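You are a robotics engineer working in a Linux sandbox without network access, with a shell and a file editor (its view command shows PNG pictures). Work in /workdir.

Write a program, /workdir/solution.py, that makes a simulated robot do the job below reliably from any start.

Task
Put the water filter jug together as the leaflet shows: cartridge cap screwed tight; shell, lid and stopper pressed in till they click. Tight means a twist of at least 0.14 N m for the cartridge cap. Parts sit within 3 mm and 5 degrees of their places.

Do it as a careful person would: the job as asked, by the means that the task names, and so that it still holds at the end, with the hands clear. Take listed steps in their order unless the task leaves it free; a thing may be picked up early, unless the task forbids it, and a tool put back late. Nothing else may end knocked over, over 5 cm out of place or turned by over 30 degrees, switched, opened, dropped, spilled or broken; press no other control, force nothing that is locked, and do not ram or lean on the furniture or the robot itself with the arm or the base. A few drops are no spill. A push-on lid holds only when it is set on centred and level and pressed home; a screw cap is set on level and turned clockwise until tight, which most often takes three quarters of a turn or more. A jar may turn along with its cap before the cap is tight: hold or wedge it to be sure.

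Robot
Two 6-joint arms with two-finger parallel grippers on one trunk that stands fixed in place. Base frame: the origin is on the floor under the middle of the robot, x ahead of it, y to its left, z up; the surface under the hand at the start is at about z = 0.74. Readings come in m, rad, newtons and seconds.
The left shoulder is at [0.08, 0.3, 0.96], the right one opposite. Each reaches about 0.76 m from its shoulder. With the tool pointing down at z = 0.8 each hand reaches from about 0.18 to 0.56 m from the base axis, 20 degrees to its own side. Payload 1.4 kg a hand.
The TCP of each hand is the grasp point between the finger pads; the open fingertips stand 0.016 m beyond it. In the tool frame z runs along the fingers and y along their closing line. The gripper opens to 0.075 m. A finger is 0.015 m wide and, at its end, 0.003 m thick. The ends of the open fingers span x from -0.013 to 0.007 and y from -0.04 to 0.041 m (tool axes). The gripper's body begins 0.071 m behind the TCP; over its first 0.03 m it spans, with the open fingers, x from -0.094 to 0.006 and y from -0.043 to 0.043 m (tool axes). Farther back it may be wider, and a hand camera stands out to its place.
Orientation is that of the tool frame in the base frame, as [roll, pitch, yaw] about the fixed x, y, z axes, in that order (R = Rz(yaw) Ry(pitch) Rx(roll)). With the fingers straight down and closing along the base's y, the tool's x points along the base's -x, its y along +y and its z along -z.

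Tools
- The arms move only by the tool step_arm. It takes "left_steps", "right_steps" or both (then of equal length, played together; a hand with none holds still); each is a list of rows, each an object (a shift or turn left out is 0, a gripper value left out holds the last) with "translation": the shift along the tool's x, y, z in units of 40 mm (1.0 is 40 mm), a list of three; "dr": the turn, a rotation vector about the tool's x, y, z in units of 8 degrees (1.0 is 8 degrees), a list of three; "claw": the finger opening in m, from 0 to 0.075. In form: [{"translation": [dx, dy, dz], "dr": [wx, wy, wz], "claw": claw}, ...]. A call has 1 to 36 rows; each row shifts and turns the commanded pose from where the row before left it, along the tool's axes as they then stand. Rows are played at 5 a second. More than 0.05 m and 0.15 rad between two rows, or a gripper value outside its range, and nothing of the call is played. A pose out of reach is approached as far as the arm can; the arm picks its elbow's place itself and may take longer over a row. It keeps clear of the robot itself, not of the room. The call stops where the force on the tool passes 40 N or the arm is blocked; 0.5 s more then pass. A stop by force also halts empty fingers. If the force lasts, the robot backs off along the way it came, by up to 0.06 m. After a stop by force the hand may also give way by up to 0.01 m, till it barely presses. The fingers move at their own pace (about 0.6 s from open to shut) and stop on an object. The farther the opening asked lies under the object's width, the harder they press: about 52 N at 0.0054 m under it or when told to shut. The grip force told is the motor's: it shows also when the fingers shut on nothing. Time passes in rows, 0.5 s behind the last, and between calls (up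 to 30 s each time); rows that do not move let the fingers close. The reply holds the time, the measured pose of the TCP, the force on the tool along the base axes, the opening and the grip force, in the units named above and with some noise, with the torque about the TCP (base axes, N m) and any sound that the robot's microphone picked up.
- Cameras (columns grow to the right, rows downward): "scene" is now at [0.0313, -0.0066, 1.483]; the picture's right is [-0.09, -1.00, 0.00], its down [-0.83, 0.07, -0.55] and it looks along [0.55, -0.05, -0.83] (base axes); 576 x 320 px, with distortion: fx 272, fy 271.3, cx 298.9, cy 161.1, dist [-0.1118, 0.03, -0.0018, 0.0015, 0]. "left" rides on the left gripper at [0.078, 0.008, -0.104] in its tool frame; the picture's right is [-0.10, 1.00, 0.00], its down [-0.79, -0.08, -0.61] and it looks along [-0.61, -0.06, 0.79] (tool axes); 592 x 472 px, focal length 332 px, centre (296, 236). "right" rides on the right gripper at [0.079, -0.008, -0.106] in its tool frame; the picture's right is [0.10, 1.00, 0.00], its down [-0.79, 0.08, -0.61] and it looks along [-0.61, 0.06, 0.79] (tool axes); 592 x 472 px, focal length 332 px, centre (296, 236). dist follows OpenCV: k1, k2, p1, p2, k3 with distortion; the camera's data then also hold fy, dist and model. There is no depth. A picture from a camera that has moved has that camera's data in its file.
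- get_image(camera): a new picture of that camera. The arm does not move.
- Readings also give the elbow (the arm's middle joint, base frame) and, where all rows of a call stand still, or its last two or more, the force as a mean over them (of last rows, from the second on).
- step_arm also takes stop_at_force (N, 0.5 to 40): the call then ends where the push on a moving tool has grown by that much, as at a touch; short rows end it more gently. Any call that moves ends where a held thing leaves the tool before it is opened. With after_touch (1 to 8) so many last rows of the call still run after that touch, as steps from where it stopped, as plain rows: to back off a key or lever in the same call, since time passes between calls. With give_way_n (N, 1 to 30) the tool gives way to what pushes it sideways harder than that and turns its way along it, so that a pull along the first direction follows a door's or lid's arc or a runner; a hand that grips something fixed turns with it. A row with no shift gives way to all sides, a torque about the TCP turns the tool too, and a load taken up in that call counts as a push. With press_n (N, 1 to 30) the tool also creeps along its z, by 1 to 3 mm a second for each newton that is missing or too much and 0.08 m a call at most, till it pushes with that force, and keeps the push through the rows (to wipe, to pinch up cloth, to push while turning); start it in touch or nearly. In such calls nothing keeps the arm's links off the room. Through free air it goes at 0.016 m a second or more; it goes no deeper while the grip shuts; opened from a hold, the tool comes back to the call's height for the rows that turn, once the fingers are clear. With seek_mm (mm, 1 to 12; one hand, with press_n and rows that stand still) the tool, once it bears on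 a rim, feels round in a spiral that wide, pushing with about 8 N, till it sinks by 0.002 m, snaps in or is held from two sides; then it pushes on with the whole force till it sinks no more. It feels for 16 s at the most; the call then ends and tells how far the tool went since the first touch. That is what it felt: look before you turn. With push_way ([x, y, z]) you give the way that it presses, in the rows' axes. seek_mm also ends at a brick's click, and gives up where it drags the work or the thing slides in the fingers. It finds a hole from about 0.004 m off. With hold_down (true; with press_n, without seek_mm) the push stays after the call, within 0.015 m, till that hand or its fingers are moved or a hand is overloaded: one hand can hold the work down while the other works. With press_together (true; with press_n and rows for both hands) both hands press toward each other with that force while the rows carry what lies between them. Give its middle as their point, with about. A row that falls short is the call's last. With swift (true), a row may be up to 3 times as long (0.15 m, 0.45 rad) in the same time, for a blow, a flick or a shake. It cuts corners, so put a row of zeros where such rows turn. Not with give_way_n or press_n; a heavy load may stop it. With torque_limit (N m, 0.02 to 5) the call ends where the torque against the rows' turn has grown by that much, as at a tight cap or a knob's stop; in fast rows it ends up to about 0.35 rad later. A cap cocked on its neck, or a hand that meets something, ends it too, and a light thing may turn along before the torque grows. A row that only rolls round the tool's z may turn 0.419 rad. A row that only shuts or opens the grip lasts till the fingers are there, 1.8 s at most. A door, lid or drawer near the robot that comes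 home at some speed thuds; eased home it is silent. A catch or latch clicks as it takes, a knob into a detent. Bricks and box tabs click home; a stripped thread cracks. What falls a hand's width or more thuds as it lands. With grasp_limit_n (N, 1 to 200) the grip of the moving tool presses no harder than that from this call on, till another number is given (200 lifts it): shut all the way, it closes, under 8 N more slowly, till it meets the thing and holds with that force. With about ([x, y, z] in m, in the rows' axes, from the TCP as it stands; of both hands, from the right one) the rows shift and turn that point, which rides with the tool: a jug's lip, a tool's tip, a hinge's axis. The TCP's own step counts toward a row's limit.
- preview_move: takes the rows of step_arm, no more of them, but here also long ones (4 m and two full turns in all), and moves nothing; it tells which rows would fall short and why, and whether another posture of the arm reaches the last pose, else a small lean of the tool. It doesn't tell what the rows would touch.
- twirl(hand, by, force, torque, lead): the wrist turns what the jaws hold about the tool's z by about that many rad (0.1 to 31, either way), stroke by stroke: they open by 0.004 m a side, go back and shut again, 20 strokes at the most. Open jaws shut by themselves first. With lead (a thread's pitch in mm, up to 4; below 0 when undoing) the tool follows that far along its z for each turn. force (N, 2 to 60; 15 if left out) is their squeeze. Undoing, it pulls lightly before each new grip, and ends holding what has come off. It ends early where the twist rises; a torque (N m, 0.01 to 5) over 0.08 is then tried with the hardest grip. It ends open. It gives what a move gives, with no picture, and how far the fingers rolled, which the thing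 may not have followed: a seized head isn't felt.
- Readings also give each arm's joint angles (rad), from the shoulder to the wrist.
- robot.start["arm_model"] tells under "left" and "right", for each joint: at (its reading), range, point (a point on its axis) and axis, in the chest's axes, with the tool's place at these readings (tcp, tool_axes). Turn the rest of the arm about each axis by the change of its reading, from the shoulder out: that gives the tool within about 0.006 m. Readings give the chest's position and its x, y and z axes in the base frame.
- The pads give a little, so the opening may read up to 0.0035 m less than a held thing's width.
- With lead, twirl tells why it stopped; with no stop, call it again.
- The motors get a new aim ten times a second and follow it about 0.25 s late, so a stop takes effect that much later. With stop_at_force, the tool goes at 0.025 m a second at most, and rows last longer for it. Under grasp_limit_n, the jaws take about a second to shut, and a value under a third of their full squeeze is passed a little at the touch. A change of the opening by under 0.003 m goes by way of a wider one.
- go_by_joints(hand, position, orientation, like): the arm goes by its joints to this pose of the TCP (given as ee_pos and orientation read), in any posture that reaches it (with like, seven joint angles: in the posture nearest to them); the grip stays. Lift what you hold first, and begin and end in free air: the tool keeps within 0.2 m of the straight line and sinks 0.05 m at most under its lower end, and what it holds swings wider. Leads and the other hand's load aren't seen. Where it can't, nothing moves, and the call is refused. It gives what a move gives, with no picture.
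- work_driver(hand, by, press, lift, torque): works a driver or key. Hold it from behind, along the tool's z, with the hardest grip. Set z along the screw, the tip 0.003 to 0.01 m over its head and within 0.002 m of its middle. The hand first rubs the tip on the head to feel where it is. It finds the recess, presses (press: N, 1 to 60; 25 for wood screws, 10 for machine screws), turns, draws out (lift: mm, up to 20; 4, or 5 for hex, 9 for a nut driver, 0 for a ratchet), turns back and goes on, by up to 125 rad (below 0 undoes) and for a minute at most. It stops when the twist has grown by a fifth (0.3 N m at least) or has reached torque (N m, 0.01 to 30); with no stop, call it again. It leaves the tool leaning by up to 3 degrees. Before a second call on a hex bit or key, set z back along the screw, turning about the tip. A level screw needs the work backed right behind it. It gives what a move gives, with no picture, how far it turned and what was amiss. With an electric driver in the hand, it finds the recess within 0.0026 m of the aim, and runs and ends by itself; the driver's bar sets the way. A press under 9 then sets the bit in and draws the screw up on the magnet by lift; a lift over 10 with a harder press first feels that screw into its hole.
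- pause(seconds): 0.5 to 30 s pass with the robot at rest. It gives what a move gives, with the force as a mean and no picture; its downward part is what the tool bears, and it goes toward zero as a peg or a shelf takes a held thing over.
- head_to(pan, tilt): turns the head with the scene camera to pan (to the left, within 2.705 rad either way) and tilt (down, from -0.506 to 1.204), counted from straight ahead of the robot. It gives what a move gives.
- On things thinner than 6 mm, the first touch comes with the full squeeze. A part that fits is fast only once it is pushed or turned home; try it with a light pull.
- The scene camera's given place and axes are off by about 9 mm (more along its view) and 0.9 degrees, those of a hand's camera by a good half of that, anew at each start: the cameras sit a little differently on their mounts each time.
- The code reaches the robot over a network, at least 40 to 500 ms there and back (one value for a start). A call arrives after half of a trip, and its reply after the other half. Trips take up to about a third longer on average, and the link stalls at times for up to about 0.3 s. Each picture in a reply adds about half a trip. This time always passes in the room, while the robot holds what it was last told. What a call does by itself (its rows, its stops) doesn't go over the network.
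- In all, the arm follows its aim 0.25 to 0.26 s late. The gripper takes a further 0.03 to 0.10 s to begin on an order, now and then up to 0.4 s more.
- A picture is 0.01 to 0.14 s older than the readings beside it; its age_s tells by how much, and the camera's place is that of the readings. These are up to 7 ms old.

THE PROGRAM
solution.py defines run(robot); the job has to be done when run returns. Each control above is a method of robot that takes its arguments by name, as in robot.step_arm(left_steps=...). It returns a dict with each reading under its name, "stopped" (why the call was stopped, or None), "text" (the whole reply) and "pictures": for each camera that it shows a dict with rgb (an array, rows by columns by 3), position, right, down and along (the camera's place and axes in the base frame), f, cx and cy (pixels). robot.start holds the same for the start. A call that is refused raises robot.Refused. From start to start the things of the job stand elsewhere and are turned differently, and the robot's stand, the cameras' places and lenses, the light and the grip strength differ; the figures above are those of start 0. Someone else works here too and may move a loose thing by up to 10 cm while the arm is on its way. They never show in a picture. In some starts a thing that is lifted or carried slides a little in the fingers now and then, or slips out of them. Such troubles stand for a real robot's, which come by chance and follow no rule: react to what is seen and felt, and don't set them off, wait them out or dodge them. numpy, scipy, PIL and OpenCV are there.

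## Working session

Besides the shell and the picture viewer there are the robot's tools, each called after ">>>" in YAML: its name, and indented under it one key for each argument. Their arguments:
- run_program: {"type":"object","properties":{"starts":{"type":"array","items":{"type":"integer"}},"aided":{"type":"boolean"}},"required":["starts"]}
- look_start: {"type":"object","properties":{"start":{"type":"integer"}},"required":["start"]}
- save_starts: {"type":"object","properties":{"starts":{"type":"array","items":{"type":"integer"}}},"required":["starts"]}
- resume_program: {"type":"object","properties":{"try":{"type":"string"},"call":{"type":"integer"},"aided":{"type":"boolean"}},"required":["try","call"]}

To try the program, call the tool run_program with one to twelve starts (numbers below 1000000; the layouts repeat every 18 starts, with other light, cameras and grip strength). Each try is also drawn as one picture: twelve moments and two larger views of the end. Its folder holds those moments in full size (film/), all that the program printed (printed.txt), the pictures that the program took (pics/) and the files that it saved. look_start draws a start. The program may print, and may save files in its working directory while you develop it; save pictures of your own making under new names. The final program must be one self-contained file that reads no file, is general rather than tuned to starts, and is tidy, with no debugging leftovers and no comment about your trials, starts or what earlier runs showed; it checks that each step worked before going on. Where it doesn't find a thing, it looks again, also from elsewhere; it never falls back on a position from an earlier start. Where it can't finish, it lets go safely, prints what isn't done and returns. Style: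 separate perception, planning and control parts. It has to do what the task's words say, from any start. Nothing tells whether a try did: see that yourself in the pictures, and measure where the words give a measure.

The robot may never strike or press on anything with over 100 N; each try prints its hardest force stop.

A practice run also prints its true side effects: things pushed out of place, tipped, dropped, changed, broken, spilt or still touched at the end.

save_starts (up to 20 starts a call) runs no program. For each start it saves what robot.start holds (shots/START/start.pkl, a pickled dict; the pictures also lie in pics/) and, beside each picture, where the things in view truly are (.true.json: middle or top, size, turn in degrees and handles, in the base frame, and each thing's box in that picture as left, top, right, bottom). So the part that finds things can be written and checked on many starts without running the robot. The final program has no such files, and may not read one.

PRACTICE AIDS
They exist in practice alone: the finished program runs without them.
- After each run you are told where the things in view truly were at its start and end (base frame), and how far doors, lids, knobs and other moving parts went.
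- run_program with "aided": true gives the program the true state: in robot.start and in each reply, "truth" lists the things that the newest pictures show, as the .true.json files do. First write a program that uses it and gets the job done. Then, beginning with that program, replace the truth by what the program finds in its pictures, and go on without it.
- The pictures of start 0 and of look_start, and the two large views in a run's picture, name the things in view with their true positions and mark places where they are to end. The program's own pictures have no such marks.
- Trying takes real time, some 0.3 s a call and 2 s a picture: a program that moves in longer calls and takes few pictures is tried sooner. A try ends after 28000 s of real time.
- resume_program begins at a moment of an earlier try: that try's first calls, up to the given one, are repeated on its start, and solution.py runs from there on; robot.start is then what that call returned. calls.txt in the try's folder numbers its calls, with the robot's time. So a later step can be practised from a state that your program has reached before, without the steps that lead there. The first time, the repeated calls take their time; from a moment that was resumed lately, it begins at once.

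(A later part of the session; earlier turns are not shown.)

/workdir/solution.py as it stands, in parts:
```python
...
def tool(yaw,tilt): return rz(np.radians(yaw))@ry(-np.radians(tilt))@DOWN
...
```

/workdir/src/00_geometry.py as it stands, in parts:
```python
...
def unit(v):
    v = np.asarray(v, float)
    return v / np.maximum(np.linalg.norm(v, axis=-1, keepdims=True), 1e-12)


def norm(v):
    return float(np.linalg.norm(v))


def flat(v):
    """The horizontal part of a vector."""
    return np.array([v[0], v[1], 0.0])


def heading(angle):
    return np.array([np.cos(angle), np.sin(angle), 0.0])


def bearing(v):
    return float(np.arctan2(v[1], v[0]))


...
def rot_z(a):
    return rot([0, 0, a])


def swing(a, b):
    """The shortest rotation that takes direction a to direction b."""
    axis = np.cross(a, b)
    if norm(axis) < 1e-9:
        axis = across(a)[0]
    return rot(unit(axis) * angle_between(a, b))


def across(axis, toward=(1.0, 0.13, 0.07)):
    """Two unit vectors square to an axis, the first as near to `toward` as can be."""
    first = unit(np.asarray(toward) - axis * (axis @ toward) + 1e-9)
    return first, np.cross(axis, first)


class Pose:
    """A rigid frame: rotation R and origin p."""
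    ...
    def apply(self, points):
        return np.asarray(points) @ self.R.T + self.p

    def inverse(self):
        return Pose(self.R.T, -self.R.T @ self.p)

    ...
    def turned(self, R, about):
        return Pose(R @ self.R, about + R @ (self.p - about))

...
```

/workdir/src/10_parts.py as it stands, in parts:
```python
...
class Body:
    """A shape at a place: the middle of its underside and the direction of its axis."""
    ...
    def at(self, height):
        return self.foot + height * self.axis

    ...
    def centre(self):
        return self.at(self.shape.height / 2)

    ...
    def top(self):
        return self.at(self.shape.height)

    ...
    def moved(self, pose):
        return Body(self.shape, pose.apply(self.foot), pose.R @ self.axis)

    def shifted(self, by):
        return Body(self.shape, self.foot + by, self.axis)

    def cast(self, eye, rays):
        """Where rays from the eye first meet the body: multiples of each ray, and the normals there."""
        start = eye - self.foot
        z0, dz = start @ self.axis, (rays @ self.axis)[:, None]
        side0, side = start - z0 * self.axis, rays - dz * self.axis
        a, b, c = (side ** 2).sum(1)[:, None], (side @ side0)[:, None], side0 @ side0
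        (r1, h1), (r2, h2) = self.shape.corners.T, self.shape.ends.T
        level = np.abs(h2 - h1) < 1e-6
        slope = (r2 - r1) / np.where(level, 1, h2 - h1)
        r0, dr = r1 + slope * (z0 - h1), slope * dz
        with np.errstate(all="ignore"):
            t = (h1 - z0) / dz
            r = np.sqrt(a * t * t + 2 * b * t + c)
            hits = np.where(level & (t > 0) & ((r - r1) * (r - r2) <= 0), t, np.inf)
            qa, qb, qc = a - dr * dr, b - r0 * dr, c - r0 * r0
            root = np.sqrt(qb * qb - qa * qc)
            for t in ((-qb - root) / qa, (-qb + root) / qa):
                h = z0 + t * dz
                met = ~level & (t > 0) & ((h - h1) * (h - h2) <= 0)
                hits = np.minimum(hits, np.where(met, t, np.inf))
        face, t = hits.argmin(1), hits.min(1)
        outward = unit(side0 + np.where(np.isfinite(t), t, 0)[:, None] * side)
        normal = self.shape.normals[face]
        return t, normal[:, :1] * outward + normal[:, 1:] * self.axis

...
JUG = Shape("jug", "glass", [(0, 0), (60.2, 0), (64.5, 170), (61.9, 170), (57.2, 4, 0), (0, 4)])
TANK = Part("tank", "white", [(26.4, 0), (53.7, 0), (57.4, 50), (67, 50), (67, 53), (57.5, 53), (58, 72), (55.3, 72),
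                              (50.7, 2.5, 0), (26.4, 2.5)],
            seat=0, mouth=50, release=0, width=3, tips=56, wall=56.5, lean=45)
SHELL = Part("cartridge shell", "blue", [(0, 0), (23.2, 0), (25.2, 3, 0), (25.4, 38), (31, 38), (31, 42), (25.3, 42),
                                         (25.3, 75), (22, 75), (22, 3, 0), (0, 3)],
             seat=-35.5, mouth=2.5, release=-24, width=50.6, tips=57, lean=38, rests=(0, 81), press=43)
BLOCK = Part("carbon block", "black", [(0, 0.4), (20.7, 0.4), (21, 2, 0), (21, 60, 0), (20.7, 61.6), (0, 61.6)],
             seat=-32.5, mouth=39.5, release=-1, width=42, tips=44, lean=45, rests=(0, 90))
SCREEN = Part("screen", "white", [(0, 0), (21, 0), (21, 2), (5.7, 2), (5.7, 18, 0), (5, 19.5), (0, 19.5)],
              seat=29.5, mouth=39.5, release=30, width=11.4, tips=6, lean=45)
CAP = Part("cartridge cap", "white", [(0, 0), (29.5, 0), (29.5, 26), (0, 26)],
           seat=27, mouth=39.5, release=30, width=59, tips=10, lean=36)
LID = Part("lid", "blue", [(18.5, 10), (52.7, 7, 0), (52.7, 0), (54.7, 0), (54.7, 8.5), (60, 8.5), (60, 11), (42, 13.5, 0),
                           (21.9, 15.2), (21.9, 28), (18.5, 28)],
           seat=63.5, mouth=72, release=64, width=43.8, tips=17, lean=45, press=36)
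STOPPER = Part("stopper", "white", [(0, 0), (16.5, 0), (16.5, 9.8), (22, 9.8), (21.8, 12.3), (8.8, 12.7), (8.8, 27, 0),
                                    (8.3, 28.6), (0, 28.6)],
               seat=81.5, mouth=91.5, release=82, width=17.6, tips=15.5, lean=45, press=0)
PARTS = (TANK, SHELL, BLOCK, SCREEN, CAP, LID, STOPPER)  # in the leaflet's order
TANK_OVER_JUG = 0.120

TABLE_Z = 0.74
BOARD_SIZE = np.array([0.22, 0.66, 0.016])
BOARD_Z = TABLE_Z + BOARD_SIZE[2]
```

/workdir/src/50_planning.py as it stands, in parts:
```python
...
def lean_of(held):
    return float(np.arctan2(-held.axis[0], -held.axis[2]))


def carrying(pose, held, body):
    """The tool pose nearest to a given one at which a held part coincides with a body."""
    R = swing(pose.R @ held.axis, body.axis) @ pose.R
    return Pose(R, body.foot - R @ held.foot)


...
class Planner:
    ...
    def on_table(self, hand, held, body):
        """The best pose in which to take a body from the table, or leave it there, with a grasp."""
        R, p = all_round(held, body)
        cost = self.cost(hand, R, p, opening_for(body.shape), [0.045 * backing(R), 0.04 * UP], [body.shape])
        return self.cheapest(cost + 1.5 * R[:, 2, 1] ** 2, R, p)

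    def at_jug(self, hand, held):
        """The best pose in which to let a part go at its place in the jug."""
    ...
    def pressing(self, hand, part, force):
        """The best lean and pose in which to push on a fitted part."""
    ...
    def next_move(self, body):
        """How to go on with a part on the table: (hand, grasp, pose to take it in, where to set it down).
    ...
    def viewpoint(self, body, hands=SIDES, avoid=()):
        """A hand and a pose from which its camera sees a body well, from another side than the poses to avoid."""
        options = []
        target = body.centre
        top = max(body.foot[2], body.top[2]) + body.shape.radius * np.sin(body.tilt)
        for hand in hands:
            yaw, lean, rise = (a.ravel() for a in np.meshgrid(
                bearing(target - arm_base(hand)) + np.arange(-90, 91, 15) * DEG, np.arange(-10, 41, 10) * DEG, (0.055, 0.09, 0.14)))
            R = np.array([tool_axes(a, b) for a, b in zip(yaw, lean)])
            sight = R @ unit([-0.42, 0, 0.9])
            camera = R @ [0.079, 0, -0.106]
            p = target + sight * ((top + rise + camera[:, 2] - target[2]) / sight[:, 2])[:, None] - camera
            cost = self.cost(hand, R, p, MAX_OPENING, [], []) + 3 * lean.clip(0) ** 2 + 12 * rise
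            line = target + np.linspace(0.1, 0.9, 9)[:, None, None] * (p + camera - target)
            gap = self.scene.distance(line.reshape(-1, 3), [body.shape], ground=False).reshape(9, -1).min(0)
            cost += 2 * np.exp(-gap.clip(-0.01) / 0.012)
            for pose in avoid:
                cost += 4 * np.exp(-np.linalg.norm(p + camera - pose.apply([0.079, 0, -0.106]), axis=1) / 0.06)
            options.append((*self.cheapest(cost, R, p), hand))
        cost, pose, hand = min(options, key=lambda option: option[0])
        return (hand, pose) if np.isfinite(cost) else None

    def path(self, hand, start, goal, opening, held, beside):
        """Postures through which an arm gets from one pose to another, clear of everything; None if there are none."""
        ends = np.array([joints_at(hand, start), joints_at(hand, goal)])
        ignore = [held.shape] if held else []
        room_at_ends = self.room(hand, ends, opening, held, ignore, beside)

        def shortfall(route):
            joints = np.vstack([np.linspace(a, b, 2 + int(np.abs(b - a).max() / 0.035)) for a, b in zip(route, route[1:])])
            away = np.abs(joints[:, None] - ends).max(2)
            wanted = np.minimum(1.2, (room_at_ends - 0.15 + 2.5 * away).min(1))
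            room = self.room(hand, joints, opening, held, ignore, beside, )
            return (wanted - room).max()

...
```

View /workdir/tmp/leaf0.png

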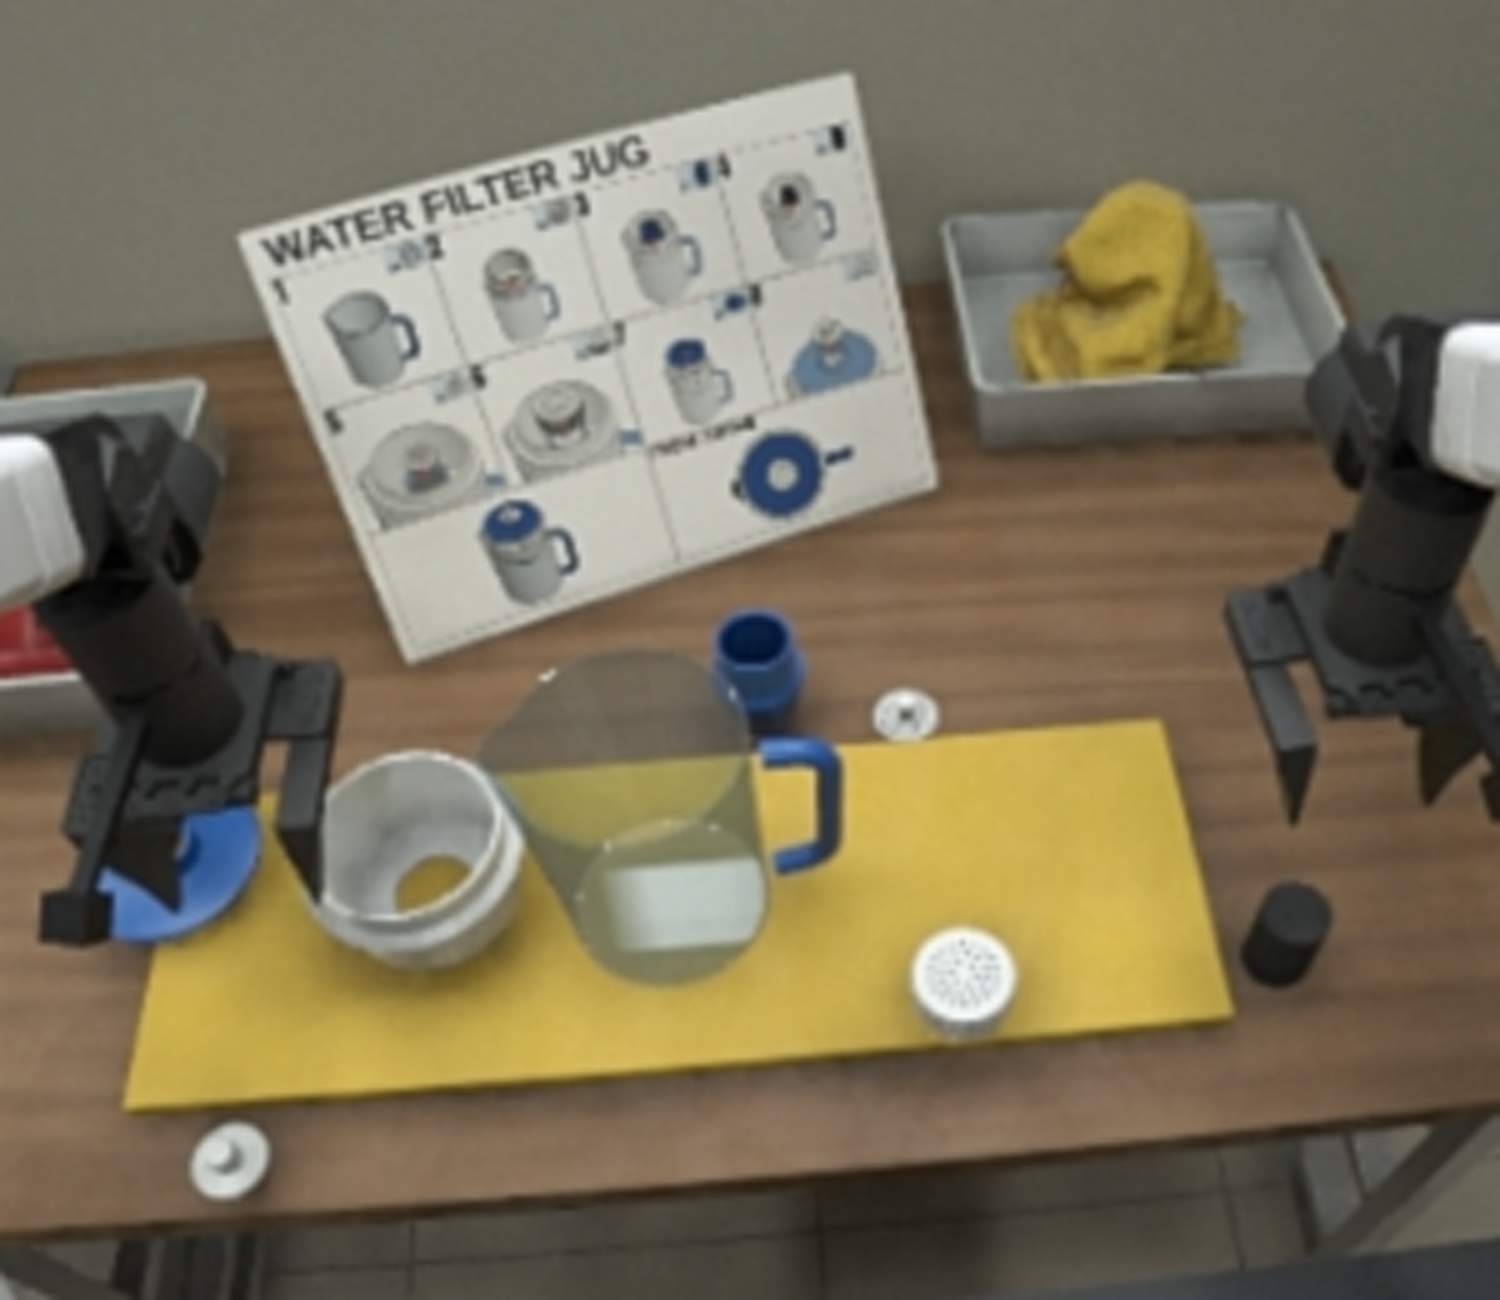

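View /workdir/tmp/b.png

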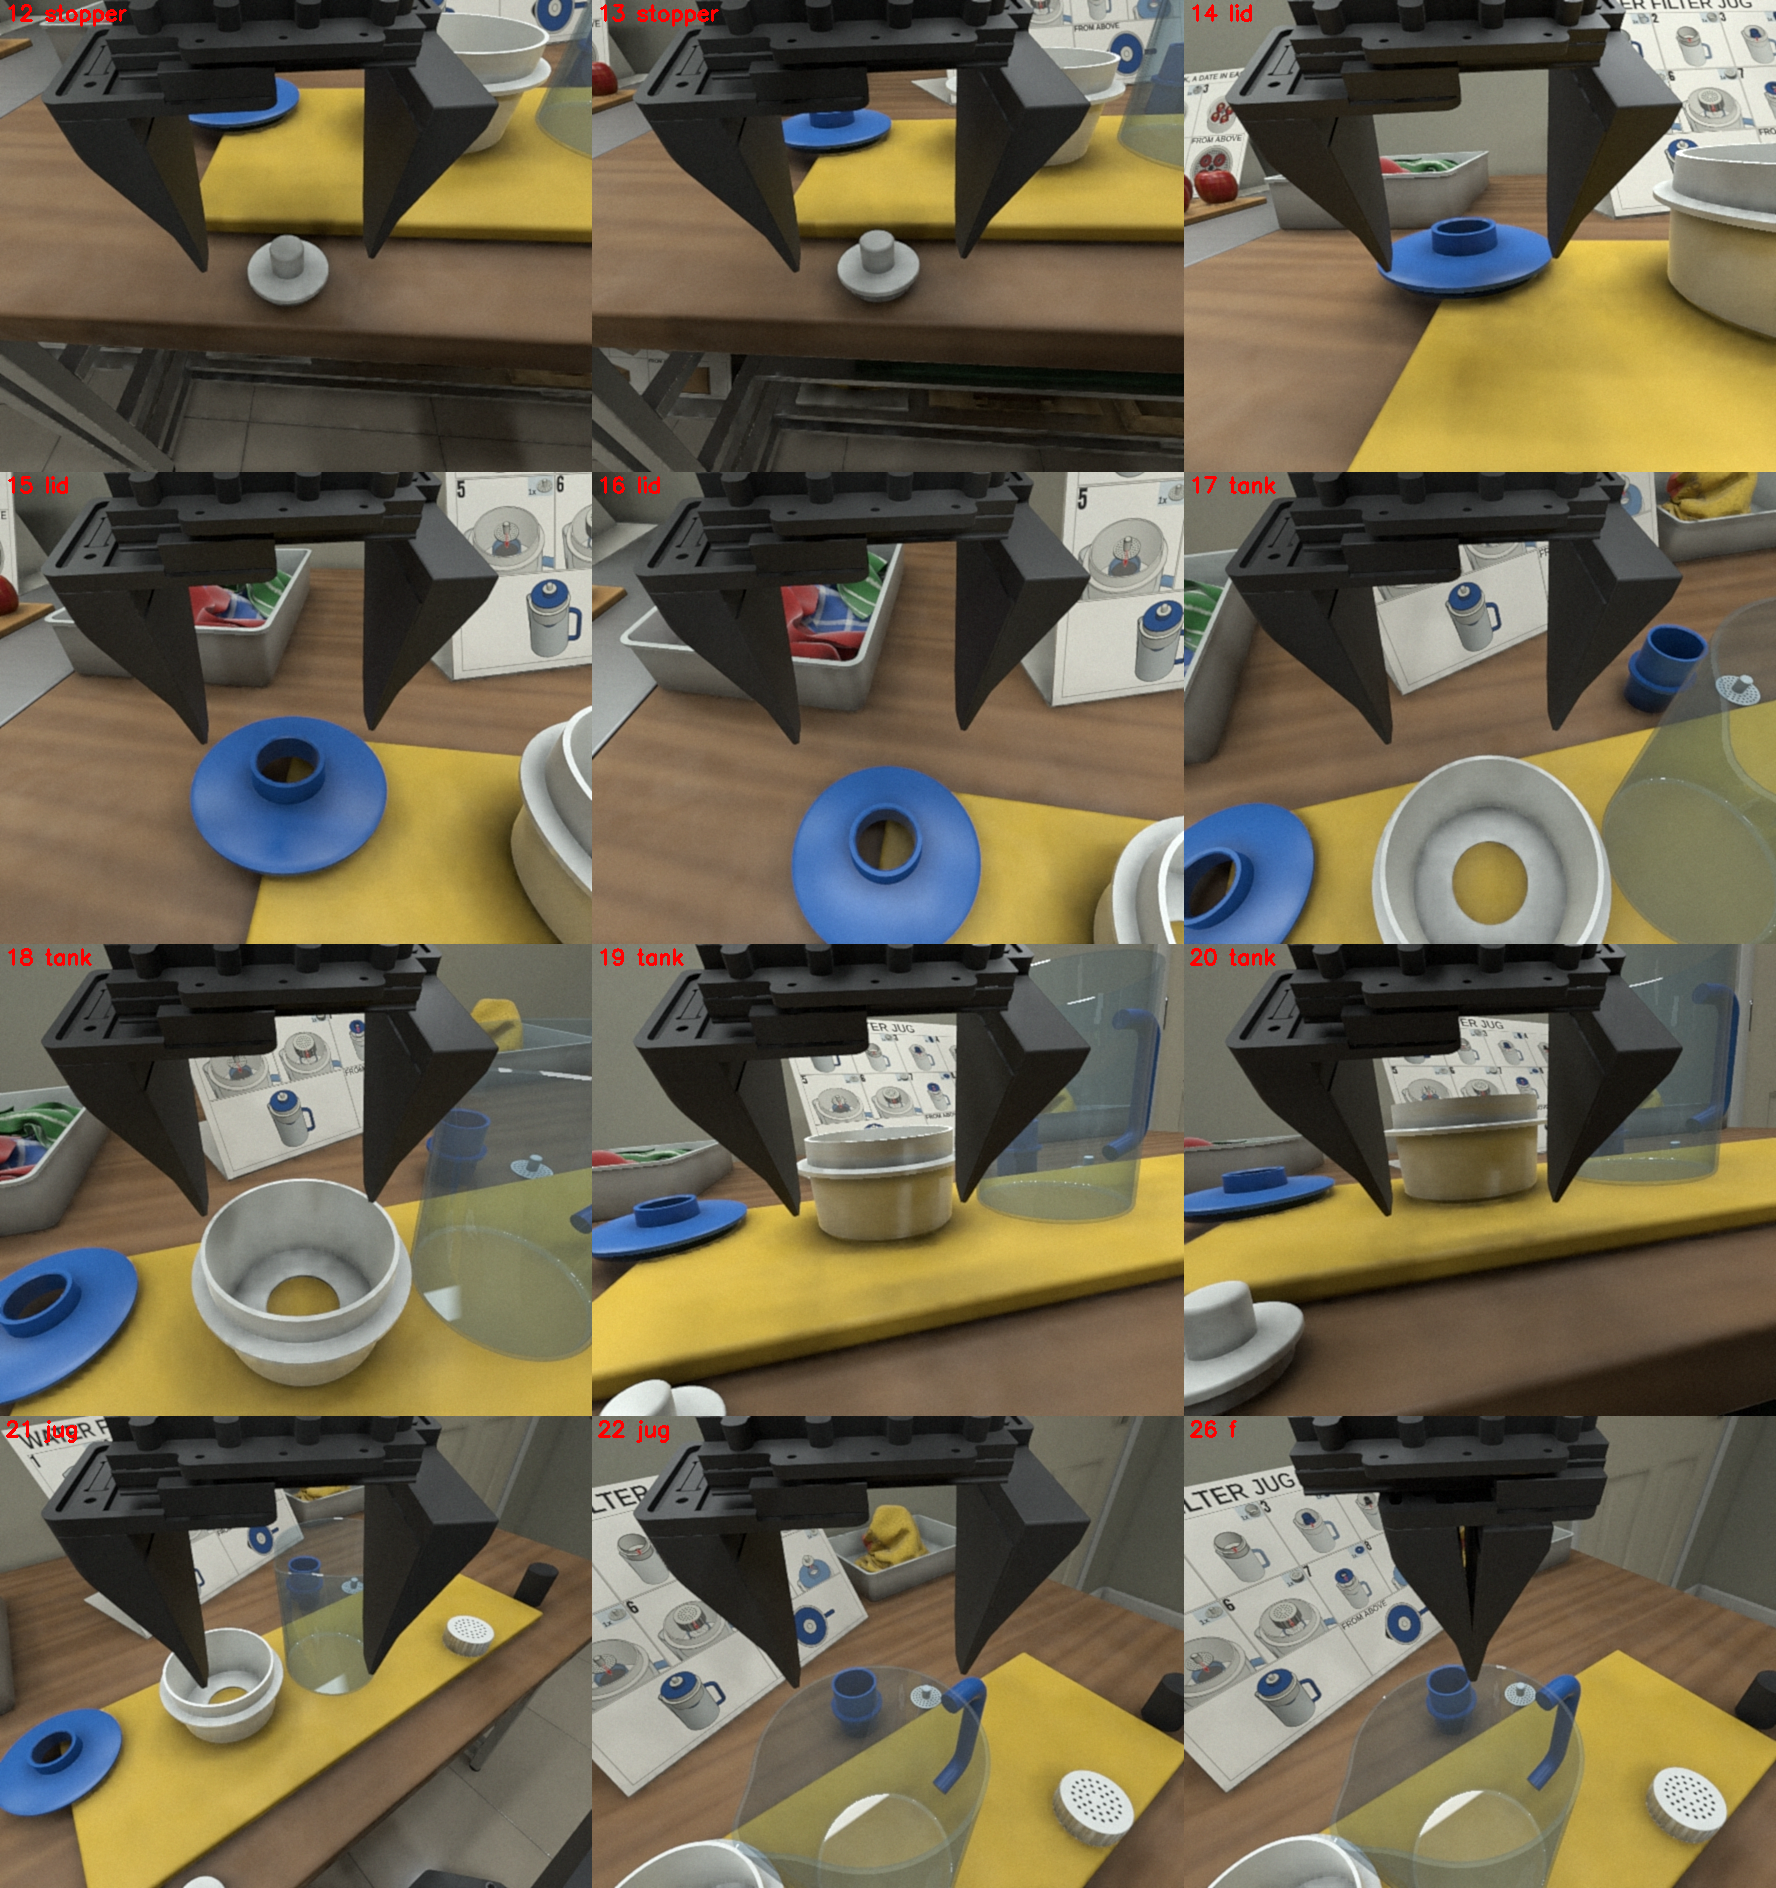

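```bash
cd /workdir && python - <<'EOF'
import re
p='src/10_parts.py'; s=open(p).read()
s=s.replace('''    def cast(self, eye, rays):''','''    def distance(self, points):
        """How far points are from the body; below zero inside it. Far points get a quick lower bound."""
        local = points - self.foot
        z = local @ self.axis
        r = np.sqrt(np.maximum(np.einsum("ij,ij->i", local, local) - z * z, 0))
        half = self.shape.height / 2
        distance = np.hypot((r - self.shape.radius).clip(0), (np.abs(z - half) - half).clip(0))
        near = distance < 0.025
        if near.any():
            side = self.shape.ends - self.shape.corners
            offset = np.c_[r[near], z[near]][:, None] - self.shape.corners
            share = ((offset * side).sum(2) / (side ** 2).sum(1)).clip(0, 1)
            gaps = np.linalg.norm(offset - share[..., None] * side, axis=2)
            spans = (offset[..., 1] > 0) != (offset[..., 1] > side[:, 1])
            beyond = (offset[..., 1] * side[:, 0] - offset[..., 0] * side[:, 1]) * side[:, 1] > 0
            distance[near] = gaps.min(1) * (1 - 2 * ((spans & beyond).sum(1) % 2))
        return distance

    def extent(self):
        """The heights of the body's lowest and highest points."""
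        r, z = self.shape.corners.T
        middle, spread = self.foot[2] + z * self.axis[2], r * np.sin(self.tilt)
        return (middle - spread).min(), (middle + spread).max()

    def cast(self, eye, rays):''')
open(p,'w').write(s)
p='src/50_planning.py'; s=open(p).read()
s=s.replace("ignore, beside, )","ignore, beside)")
s=s.replace("top = max(body.foot[2], body.top[2]) + body.shape.radius * np.sin(body.tilt)","top = body.extent()[1]")
open(p,'w').write(s)
EOF
cat > src/30_scene.py <<'EOF'
# ======================================================================================
# Perception: what is known of the table
# ======================================================================================

SHOULDER_PLATE = (np.array([0.04, 0, 0.8]), np.array([0.28, 0.86, 0.19]))
HEAD_MAST = (np.array([0, 0, 1.2]), np.array([0.1, 0.1, 0.7]))
BACKDROP = 0.22  # from the board's middle to the leaflet and the baskets, which lean away


def box_distance(points, middle, size):
    beyond = np.abs(points - middle) - size / 2
    return np.linalg.norm(beyond.clip(0), axis=-1) + beyond.max(-1).clip(None, 0)


class Scene:
    """The board, the jug on it, the parts that lie about and those that are in the jug, in the base frame."""

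    def __init__(self, board):
        self.board = board  # the middle of its upper face
        self.jug = Body(JUG, board.p)
        self.handle = -board.R[:, 1]
        self.loose, self.inserted = {}, []

    def shift(self, by):
        self.board, self.jug = self.board.shifted(by), self.jug.shifted(by)
        self.loose = {part: body.shifted(by) for part, body in self.loose.items()}

    def seated(self, part, height=None):
        """A part on the jug's axis: at its seat, or at another height over the tank's underside."""
        return Body(part, self.jug.at(TANK_OVER_JUG + (part.seat if height is None else height)))

    def bodies(self, ignore=()):
        everything = [self.jug, *self.loose.values(), *map(self.seated, self.inserted)]
        return [body for body in everything if body.shape not in ignore]

    def beside_board(self, points):
        """How far points are from the board, seen from above; below zero over it."""
        return box_distance(self.board.inverse().apply(points)[..., :2], 0, BOARD_SIZE[:2])

    def distance(self, points, ignore=(), ground=True):
        """How far points are from the nearest thing."""
        local = self.board.inverse().apply(points)
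        from_jug = (points - self.jug.foot) @ rot_z(bearing(self.handle))
        distances = [box_distance(points, *SHOULDER_PLATE), box_distance(points, *HEAD_MAST),
                     box_distance(from_jug, *HANDLE_BOX), 0.9 * (BACKDROP - local[:, 0] + 0.45 * local[:, 2])]
        if ground:
            distances += [points[:, 2] - TABLE_Z, box_distance(local, -BOARD_SIZE[2] / 2 * UP, BOARD_SIZE)]
        return np.min(distances + [body.distance(points) for body in self.bodies(ignore)], axis=0)

    def lying(self, part, spot, axis):
        """A part with its middle over a spot, let down till it meets the table or the board."""
        body = Body(part, flat(spot) - unit(axis) * part.height / 2, axis)
        e1, e2 = across(body.axis)
        phi = np.linspace(0, 2 * np.pi, 72)[:, None, None]
        r, z = part.corners.T[:, :, None]
        points = (body.foot + z * body.axis + r * (np.cos(phi) * e1 + np.sin(phi) * e2)).reshape(-1, 3)
        ground = np.where(self.beside_board(points) < -2 * MM, BOARD_Z, TABLE_Z)
        return body.shifted((ground - points[:, 2]).max() * UP)

    def free_spots(self, part, margin, apart=0.07):
        """Spots on the board, or on the table next to it, with a margin of room around the part."""
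        grid = np.array([(x, y, 0.02) for x in np.arange(-0.15, 0.081, 0.01) for y in np.arange(-0.46, 0.461, 0.02)])
        spots = self.board.apply(grid)
        room = np.minimum(self.distance(spots, [part], ground=False), np.linalg.norm(spots - self.jug.foot, axis=1) - JUG.radius)
        spare = np.minimum(room - margin, np.abs(self.beside_board(spots)) - margin / 8) - part.radius
        chosen = []
        for i in np.argsort(-spare):
            if spare[i] > 0 and all(norm(spots[i] - other) > apart for other in chosen):
                chosen.append(spots[i])
        return chosen


class Fix:
    """Where the tank's underside is for one arm, from a look by its hand. The readings misjudge how the
    hand leans, and the upright tank shows by how much."""

    def __init__(self, tool, tank):
        self.level = swing(tank.axis, UP)
        self.origin = tool.p + self.level @ (tank.foot - tool.p)

    def expected(self, tool, shape, height):
        """A shape at a height on the tank's axis, as the hand's camera should find it."""
        return Body(shape, self.origin + height * UP).moved(Pose().turned(self.level.T, tool.p))

    def place_of(self, tool, held):
        """A part given in the tool frame, counted from the tank's underside."""
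        return held.moved(Pose(self.level @ tool.R, tool.p - self.origin))

    def pose_for(self, near, held, height):
        """The tool pose that puts a held part upright at a height on the tank's axis."""
        pose = carrying(Pose(self.level @ near.R, near.p), held, Body(held.shape, self.origin + height * UP))
        return Pose(self.level.T @ pose.R, pose.p)


EOF
python - <<'EOF'
p='/workdir/src/10_parts.py'; s=open(p).read()
s=s.replace("TANK_OVER_JUG = 0.120\n","TANK_OVER_JUG = 0.120\nHANDLE_BOX = (np.array([0.087, 0, 0.087]), np.array([0.05, 0.018, 0.135]))  # middle and size, from the jug's foot\n")
open(p,'w').write(s)
EOF
cat > build.py <<'EOF'
"""build.py [dev files...]: concatenates src/*.py and the given dev hooks into solution.py"""
import glob,sys
src=''.join(open(f).read() for f in sorted(glob.glob('/workdir/src/*.py'))).rstrip()+'\n'
open('/workdir/tmp/sol.py','w').write(src)
if sys.argv[1:]!=['-']:
    open('/workdir/solution.py','w').write(src+''.join('\n\n'+open(f'/workdir/dev/{n}.py').read() for n in sys.argv[1:]))
EOF
cat > dev/truthscene.py <<'EOF'
NAMES={TANK:'filter tank',SHELL:'cartridge shell',BLOCK:'carbon block',SCREEN:'filter screen',CAP:'cartridge cap',LID:'tank lid',STOPPER:'filler stopper',JUG:'filter jug'}
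def truth_body(scene,part,t):
    c=np.array(t['centre']);tilt=t['tilt']*DEG
    if tilt>60*DEG: d=heading(t['yaw']*DEG+np.pi/2)
    else: d=unit([scene.beside_board(c+e)-scene.beside_board(c-e) for e in 1e-4*np.eye(3)])
    ax=np.sin(tilt)*d+np.cos(tilt)*UP
    return Body(part,c-ax*part.height/2,ax)
def truth_scene(T):
    j=T['filter jug']['centre']
    scene=Scene(Pose(p=(j[0],j[1]+.025,BOARD_Z)))
    for part in PARTS: scene.loose[part]=truth_body(scene,part,T[NAMES[part]])
    return scene
EOF
python build.py - && cat > tmp/plan_test.py <<'EOF'
import sys,json,time; sys.path.insert(0,'/workdir/tmp')
from sol import *
exec(open('/workdir/dev/truthscene.py').read())
def load(s):
    T={}
    for c in ['scene','left','right']:
        for t in json.load(open(f'/workdir/shots/{s}/pics/000_{c}.true.json'))['things']: T[t['name']]=t
    return truth_scene(T)
if __name__=='__main__':
  for s in map(int,sys.argv[1:]):
    scene=load(s);P=Planner(scene);out=[]
    for part in PARTS:
        t0=time.time();txt=part.name.split()[-1]+':'
        for k in range(4):
            m=P.next_move(scene.loose[part])
            if m is None: txt+=' NONE';break
            hand,held,pose,stop=m
            txt+=f' {hand[0]}{lean_of(held)/DEG:.0f}({P.on_table(hand,held,held.moved(pose))[0]:.1f}'
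            if stop is None:
                txt+=f',{P.at_jug(hand,held)[0]:.1f})';break
            txt+=f')>{stop.centre[0]:.2f},{stop.centre[1]:.2f},t{stop.tilt/DEG:.0f}'
            scene.loose[part]=stop
        del scene.loose[part];scene.inserted.append(part)
        if part.press is not None: txt+=' P'+'/'.join(f'{P.pressing(h,part,25)[0]:.1f}' for h in SIDES)
        out.append(txt+(f' [{time.time()-t0:.0f}s]' if time.time()-t0>2 else ''))
    print(s,' | '.join(out),flush=True)
EOF
export OMP_NUM_THREADS=1 OPENBLAS_NUM_THREADS=1; (python tmp/plan_test.py 0 1 2 3 4 5 6 7 8 > tmp/p1.txt 2>&1 &  python tmp/plan_test.py 9 10 11 12 13 14 15 16 17 > tmp/p2.txt 2>&1; wait); cat tmp/p1.txt tmp/p2.txt
```

```text
0 tank: l25(0.0,0.2) | shell: r50(0.2)>0.29,0.01,t0 l20(0.1,1.6) P1.2/2.3 | block: r40(0.3,2.0) | screen: r35(0.4,1.4) | cap: l20(0.3,1.9) | lid: l20(0.0,0.1) P1.2/1.6 | stopper: l25(0.4,0.2) P1.3/1.7
1 tank: l20(0.0,0.1) | shell: l20(0.0,1.2) P1.1/2.3 | block: r60(1.5)>0.41,-0.10,t0 l25(0.0,0.8) [2s] | screen: NONE | cap: r30(0.1)>0.37,-0.10,t0 l15(0.1,1.7) | lid: l20(0.1,0.1) P1.1/1.6 | stopper: l20(0.0,0.1) P1.2/1.7
2 tank: l20(0.0,0.2) | shell: l-45(0.2)>0.29,0.60,t0 l20(0.0,1.4) P1.2/3.1 | block: l25(0.4,0.8) | screen: l35(0.4,1.4) | cap: l45(2.8)>0.39,-0.08,t0 l20(0.0,1.8) | lid: l20(0.1,0.1) P1.1/2.0 | stopper: l25(0.1,0.2) P1.3/inf
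3 tank: l25(0.0,0.2) | shell: r25(0.0,1.6) P1.3/1.2 | block: r35(0.7,1.2) | screen: r25(0.1,0.6) | cap: r25(0.5,2.3) | lid: l20(0.2,0.2) P1.2/1.2 | stopper: l25(0.2,0.2) P1.4/1.3
4 tank: l20(0.0,0.1) | shell: l30(1.4,2.3) P1.1/1.8 | block: r-50(1.0)>0.32,-0.19,t0 l30(0.0,0.9) | screen: r50(2.9,4.7) | cap: l15(1.3,1.8) | lid: l20(0.3,0.1) P1.1/1.4 | stopper: l20(0.0,0.2) P1.2/1.5
5 tank: l25(0.0,0.2) | shell: r55(0.3)>0.35,0.22,t0 l20(0.1,1.4) P1.2/1.4 | block: l25(0.4,0.8) | screen: r35(0.3,1.4) | cap: r20(0.1,2.1) | lid: l20(0.0,0.1) P1.2/1.3 | stopper: l30(1.1,0.3) P1.3/1.4
6 tank: l25(0.0,0.2) | shell: r40(0.1)>0.34,0.00,t0 l25(0.0,1.7) P1.3/4.6 | block: r50(1.9)>0.34,0.00,t0 l25(0.0,0.9) | screen: l25(0.2,0.6) | cap: r15(0.2)>0.34,-0.06,t0 l20(0.1,2.0) | lid: l25(0.1,0.2) P1.2/inf | stopper: l30(0.0,0.3) P1.4/inf
7 tank: l25(0.0,0.2) | shell: r-45(0.3)>0.34,-0.21,t0 l30(0.2,2.3) P1.4/3.1 | block: l30(0.3,0.9) | screen: NONE | cap: r15(0.1)>0.34,-0.05,t0 l20(0.1,2.2) | lid: l25(0.1,0.2) P1.3/2.0 | stopper: l25(0.0,0.3) P1.4/inf
8 tank: l45(0.2,1.5) | shell: r35(0.2,3.6) P2.0/1.8 | block: NONE [5s] | screen: r30(0.3,1.0) | cap: r30(0.0,3.5) | lid: l35(0.0,0.6) P1.5/1.5 | stopper: l35(0.2,0.7) P1.6/1.6
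9 tank: l25(0.0,0.2) | shell: r45(0.0)>0.29,0.27,t0 l20(0.3,1.6) P1.2/2.3 | block: NONE [5s] | screen: r35(0.1,1.4) | cap: l25(0.1,2.3) | lid: l20(0.1,0.1) P1.2/1.6 | stopper: l20(0.7,0.3) P1.3/1.7
10 tank: l30(0.1,0.3) | shell: l20(0.2,1.4) P1.2/1.4 | block: r30(0.0,0.9) | screen: r20(0.9,0.8) | cap: r20(0.0,2.1) | lid: l20(0.2,0.1) P1.2/1.3 | stopper: l25(0.0,0.2) P1.3/1.4
11 tank: l25(0.0,0.2) | shell: r25(0.0,1.6) P1.3/1.2 | block: r55(0.6)>0.47,-0.41,t0 r25(0.0,0.8) | screen: r25(0.1,0.6) | cap: r-40(1.4)>0.34,-0.47,t0 r20(0.1,1.9) | lid: l20(0.3,0.2) P1.2/1.2 | stopper: l25(0.0,0.2) P1.4/1.3
12 tank: l30(0.0,0.5) | shell: r35(0.1,3.6) P2.0/1.8 | block: r35(0.0,1.3) | screen: r30(0.2,1.0) | cap: r30(0.0,3.5) | lid: l35(0.1,0.6) P1.5/1.5 | stopper: l35(0.1,0.7) P1.6/1.6
13 tank: l25(0.0,0.3) | shell: r20(0.2,1.4) P1.5/1.1 | block: r25(0.1,0.8) | screen: r15(1.4,0.5) | cap: r20(0.0,1.8) | lid: r40(1.1,1.0) P1.3/1.1 | stopper: l30(0.9,0.3) P1.4/1.3
14 tank: l20(0.0,0.1) | shell: l-45(0.4)>0.38,0.47,t0 l20(0.0,1.2) P1.1/1.4 | block: r30(0.0,0.9) | screen: NONE | cap: r25(0.2,2.4) | lid: l-45(0.4)>0.30,0.55,t0 l20(0.1,0.1) P1.0/1.3 | stopper: l20(0.2,0.1) P1.2/1.4
15 tank: l20(0.1,0.2) | shell: l30(1.4,2.3) P1.2/1.4 | block: r-50(1.0)>0.43,-0.26,t0 r30(0.0,0.9) | screen: r25(0.1,0.7) | cap: r20(0.3,2.1) | lid: l20(0.1,0.1) P1.2/1.3 | stopper: l25(0.0,0.2) P1.3/1.4
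16 tank: l20(0.0,0.2) | shell: l25(0.5,1.6) P1.2/3.1 | block: l25(0.0,0.8) | screen: l35(1.2,1.4) | cap: r20(0.2)>0.39,-0.08,t0 l20(0.0,1.8) | lid: l20(0.0,0.1) P1.1/2.0 | stopper: l25(0.0,0.2) P1.3/inf
17 tank: l25(0.0,0.2) | shell: l30(0.4,2.3) P1.3/1.8 | block: r-50(1.0)>0.37,-0.26,t0 r30(0.1,1.2) | screen: r25(2.8,0.9) | cap: r25(0.0,3.3) | lid: l25(0.1,0.2) P1.2/1.4 | stopper: l25(0.0,0.2) P1.4/1.5
```

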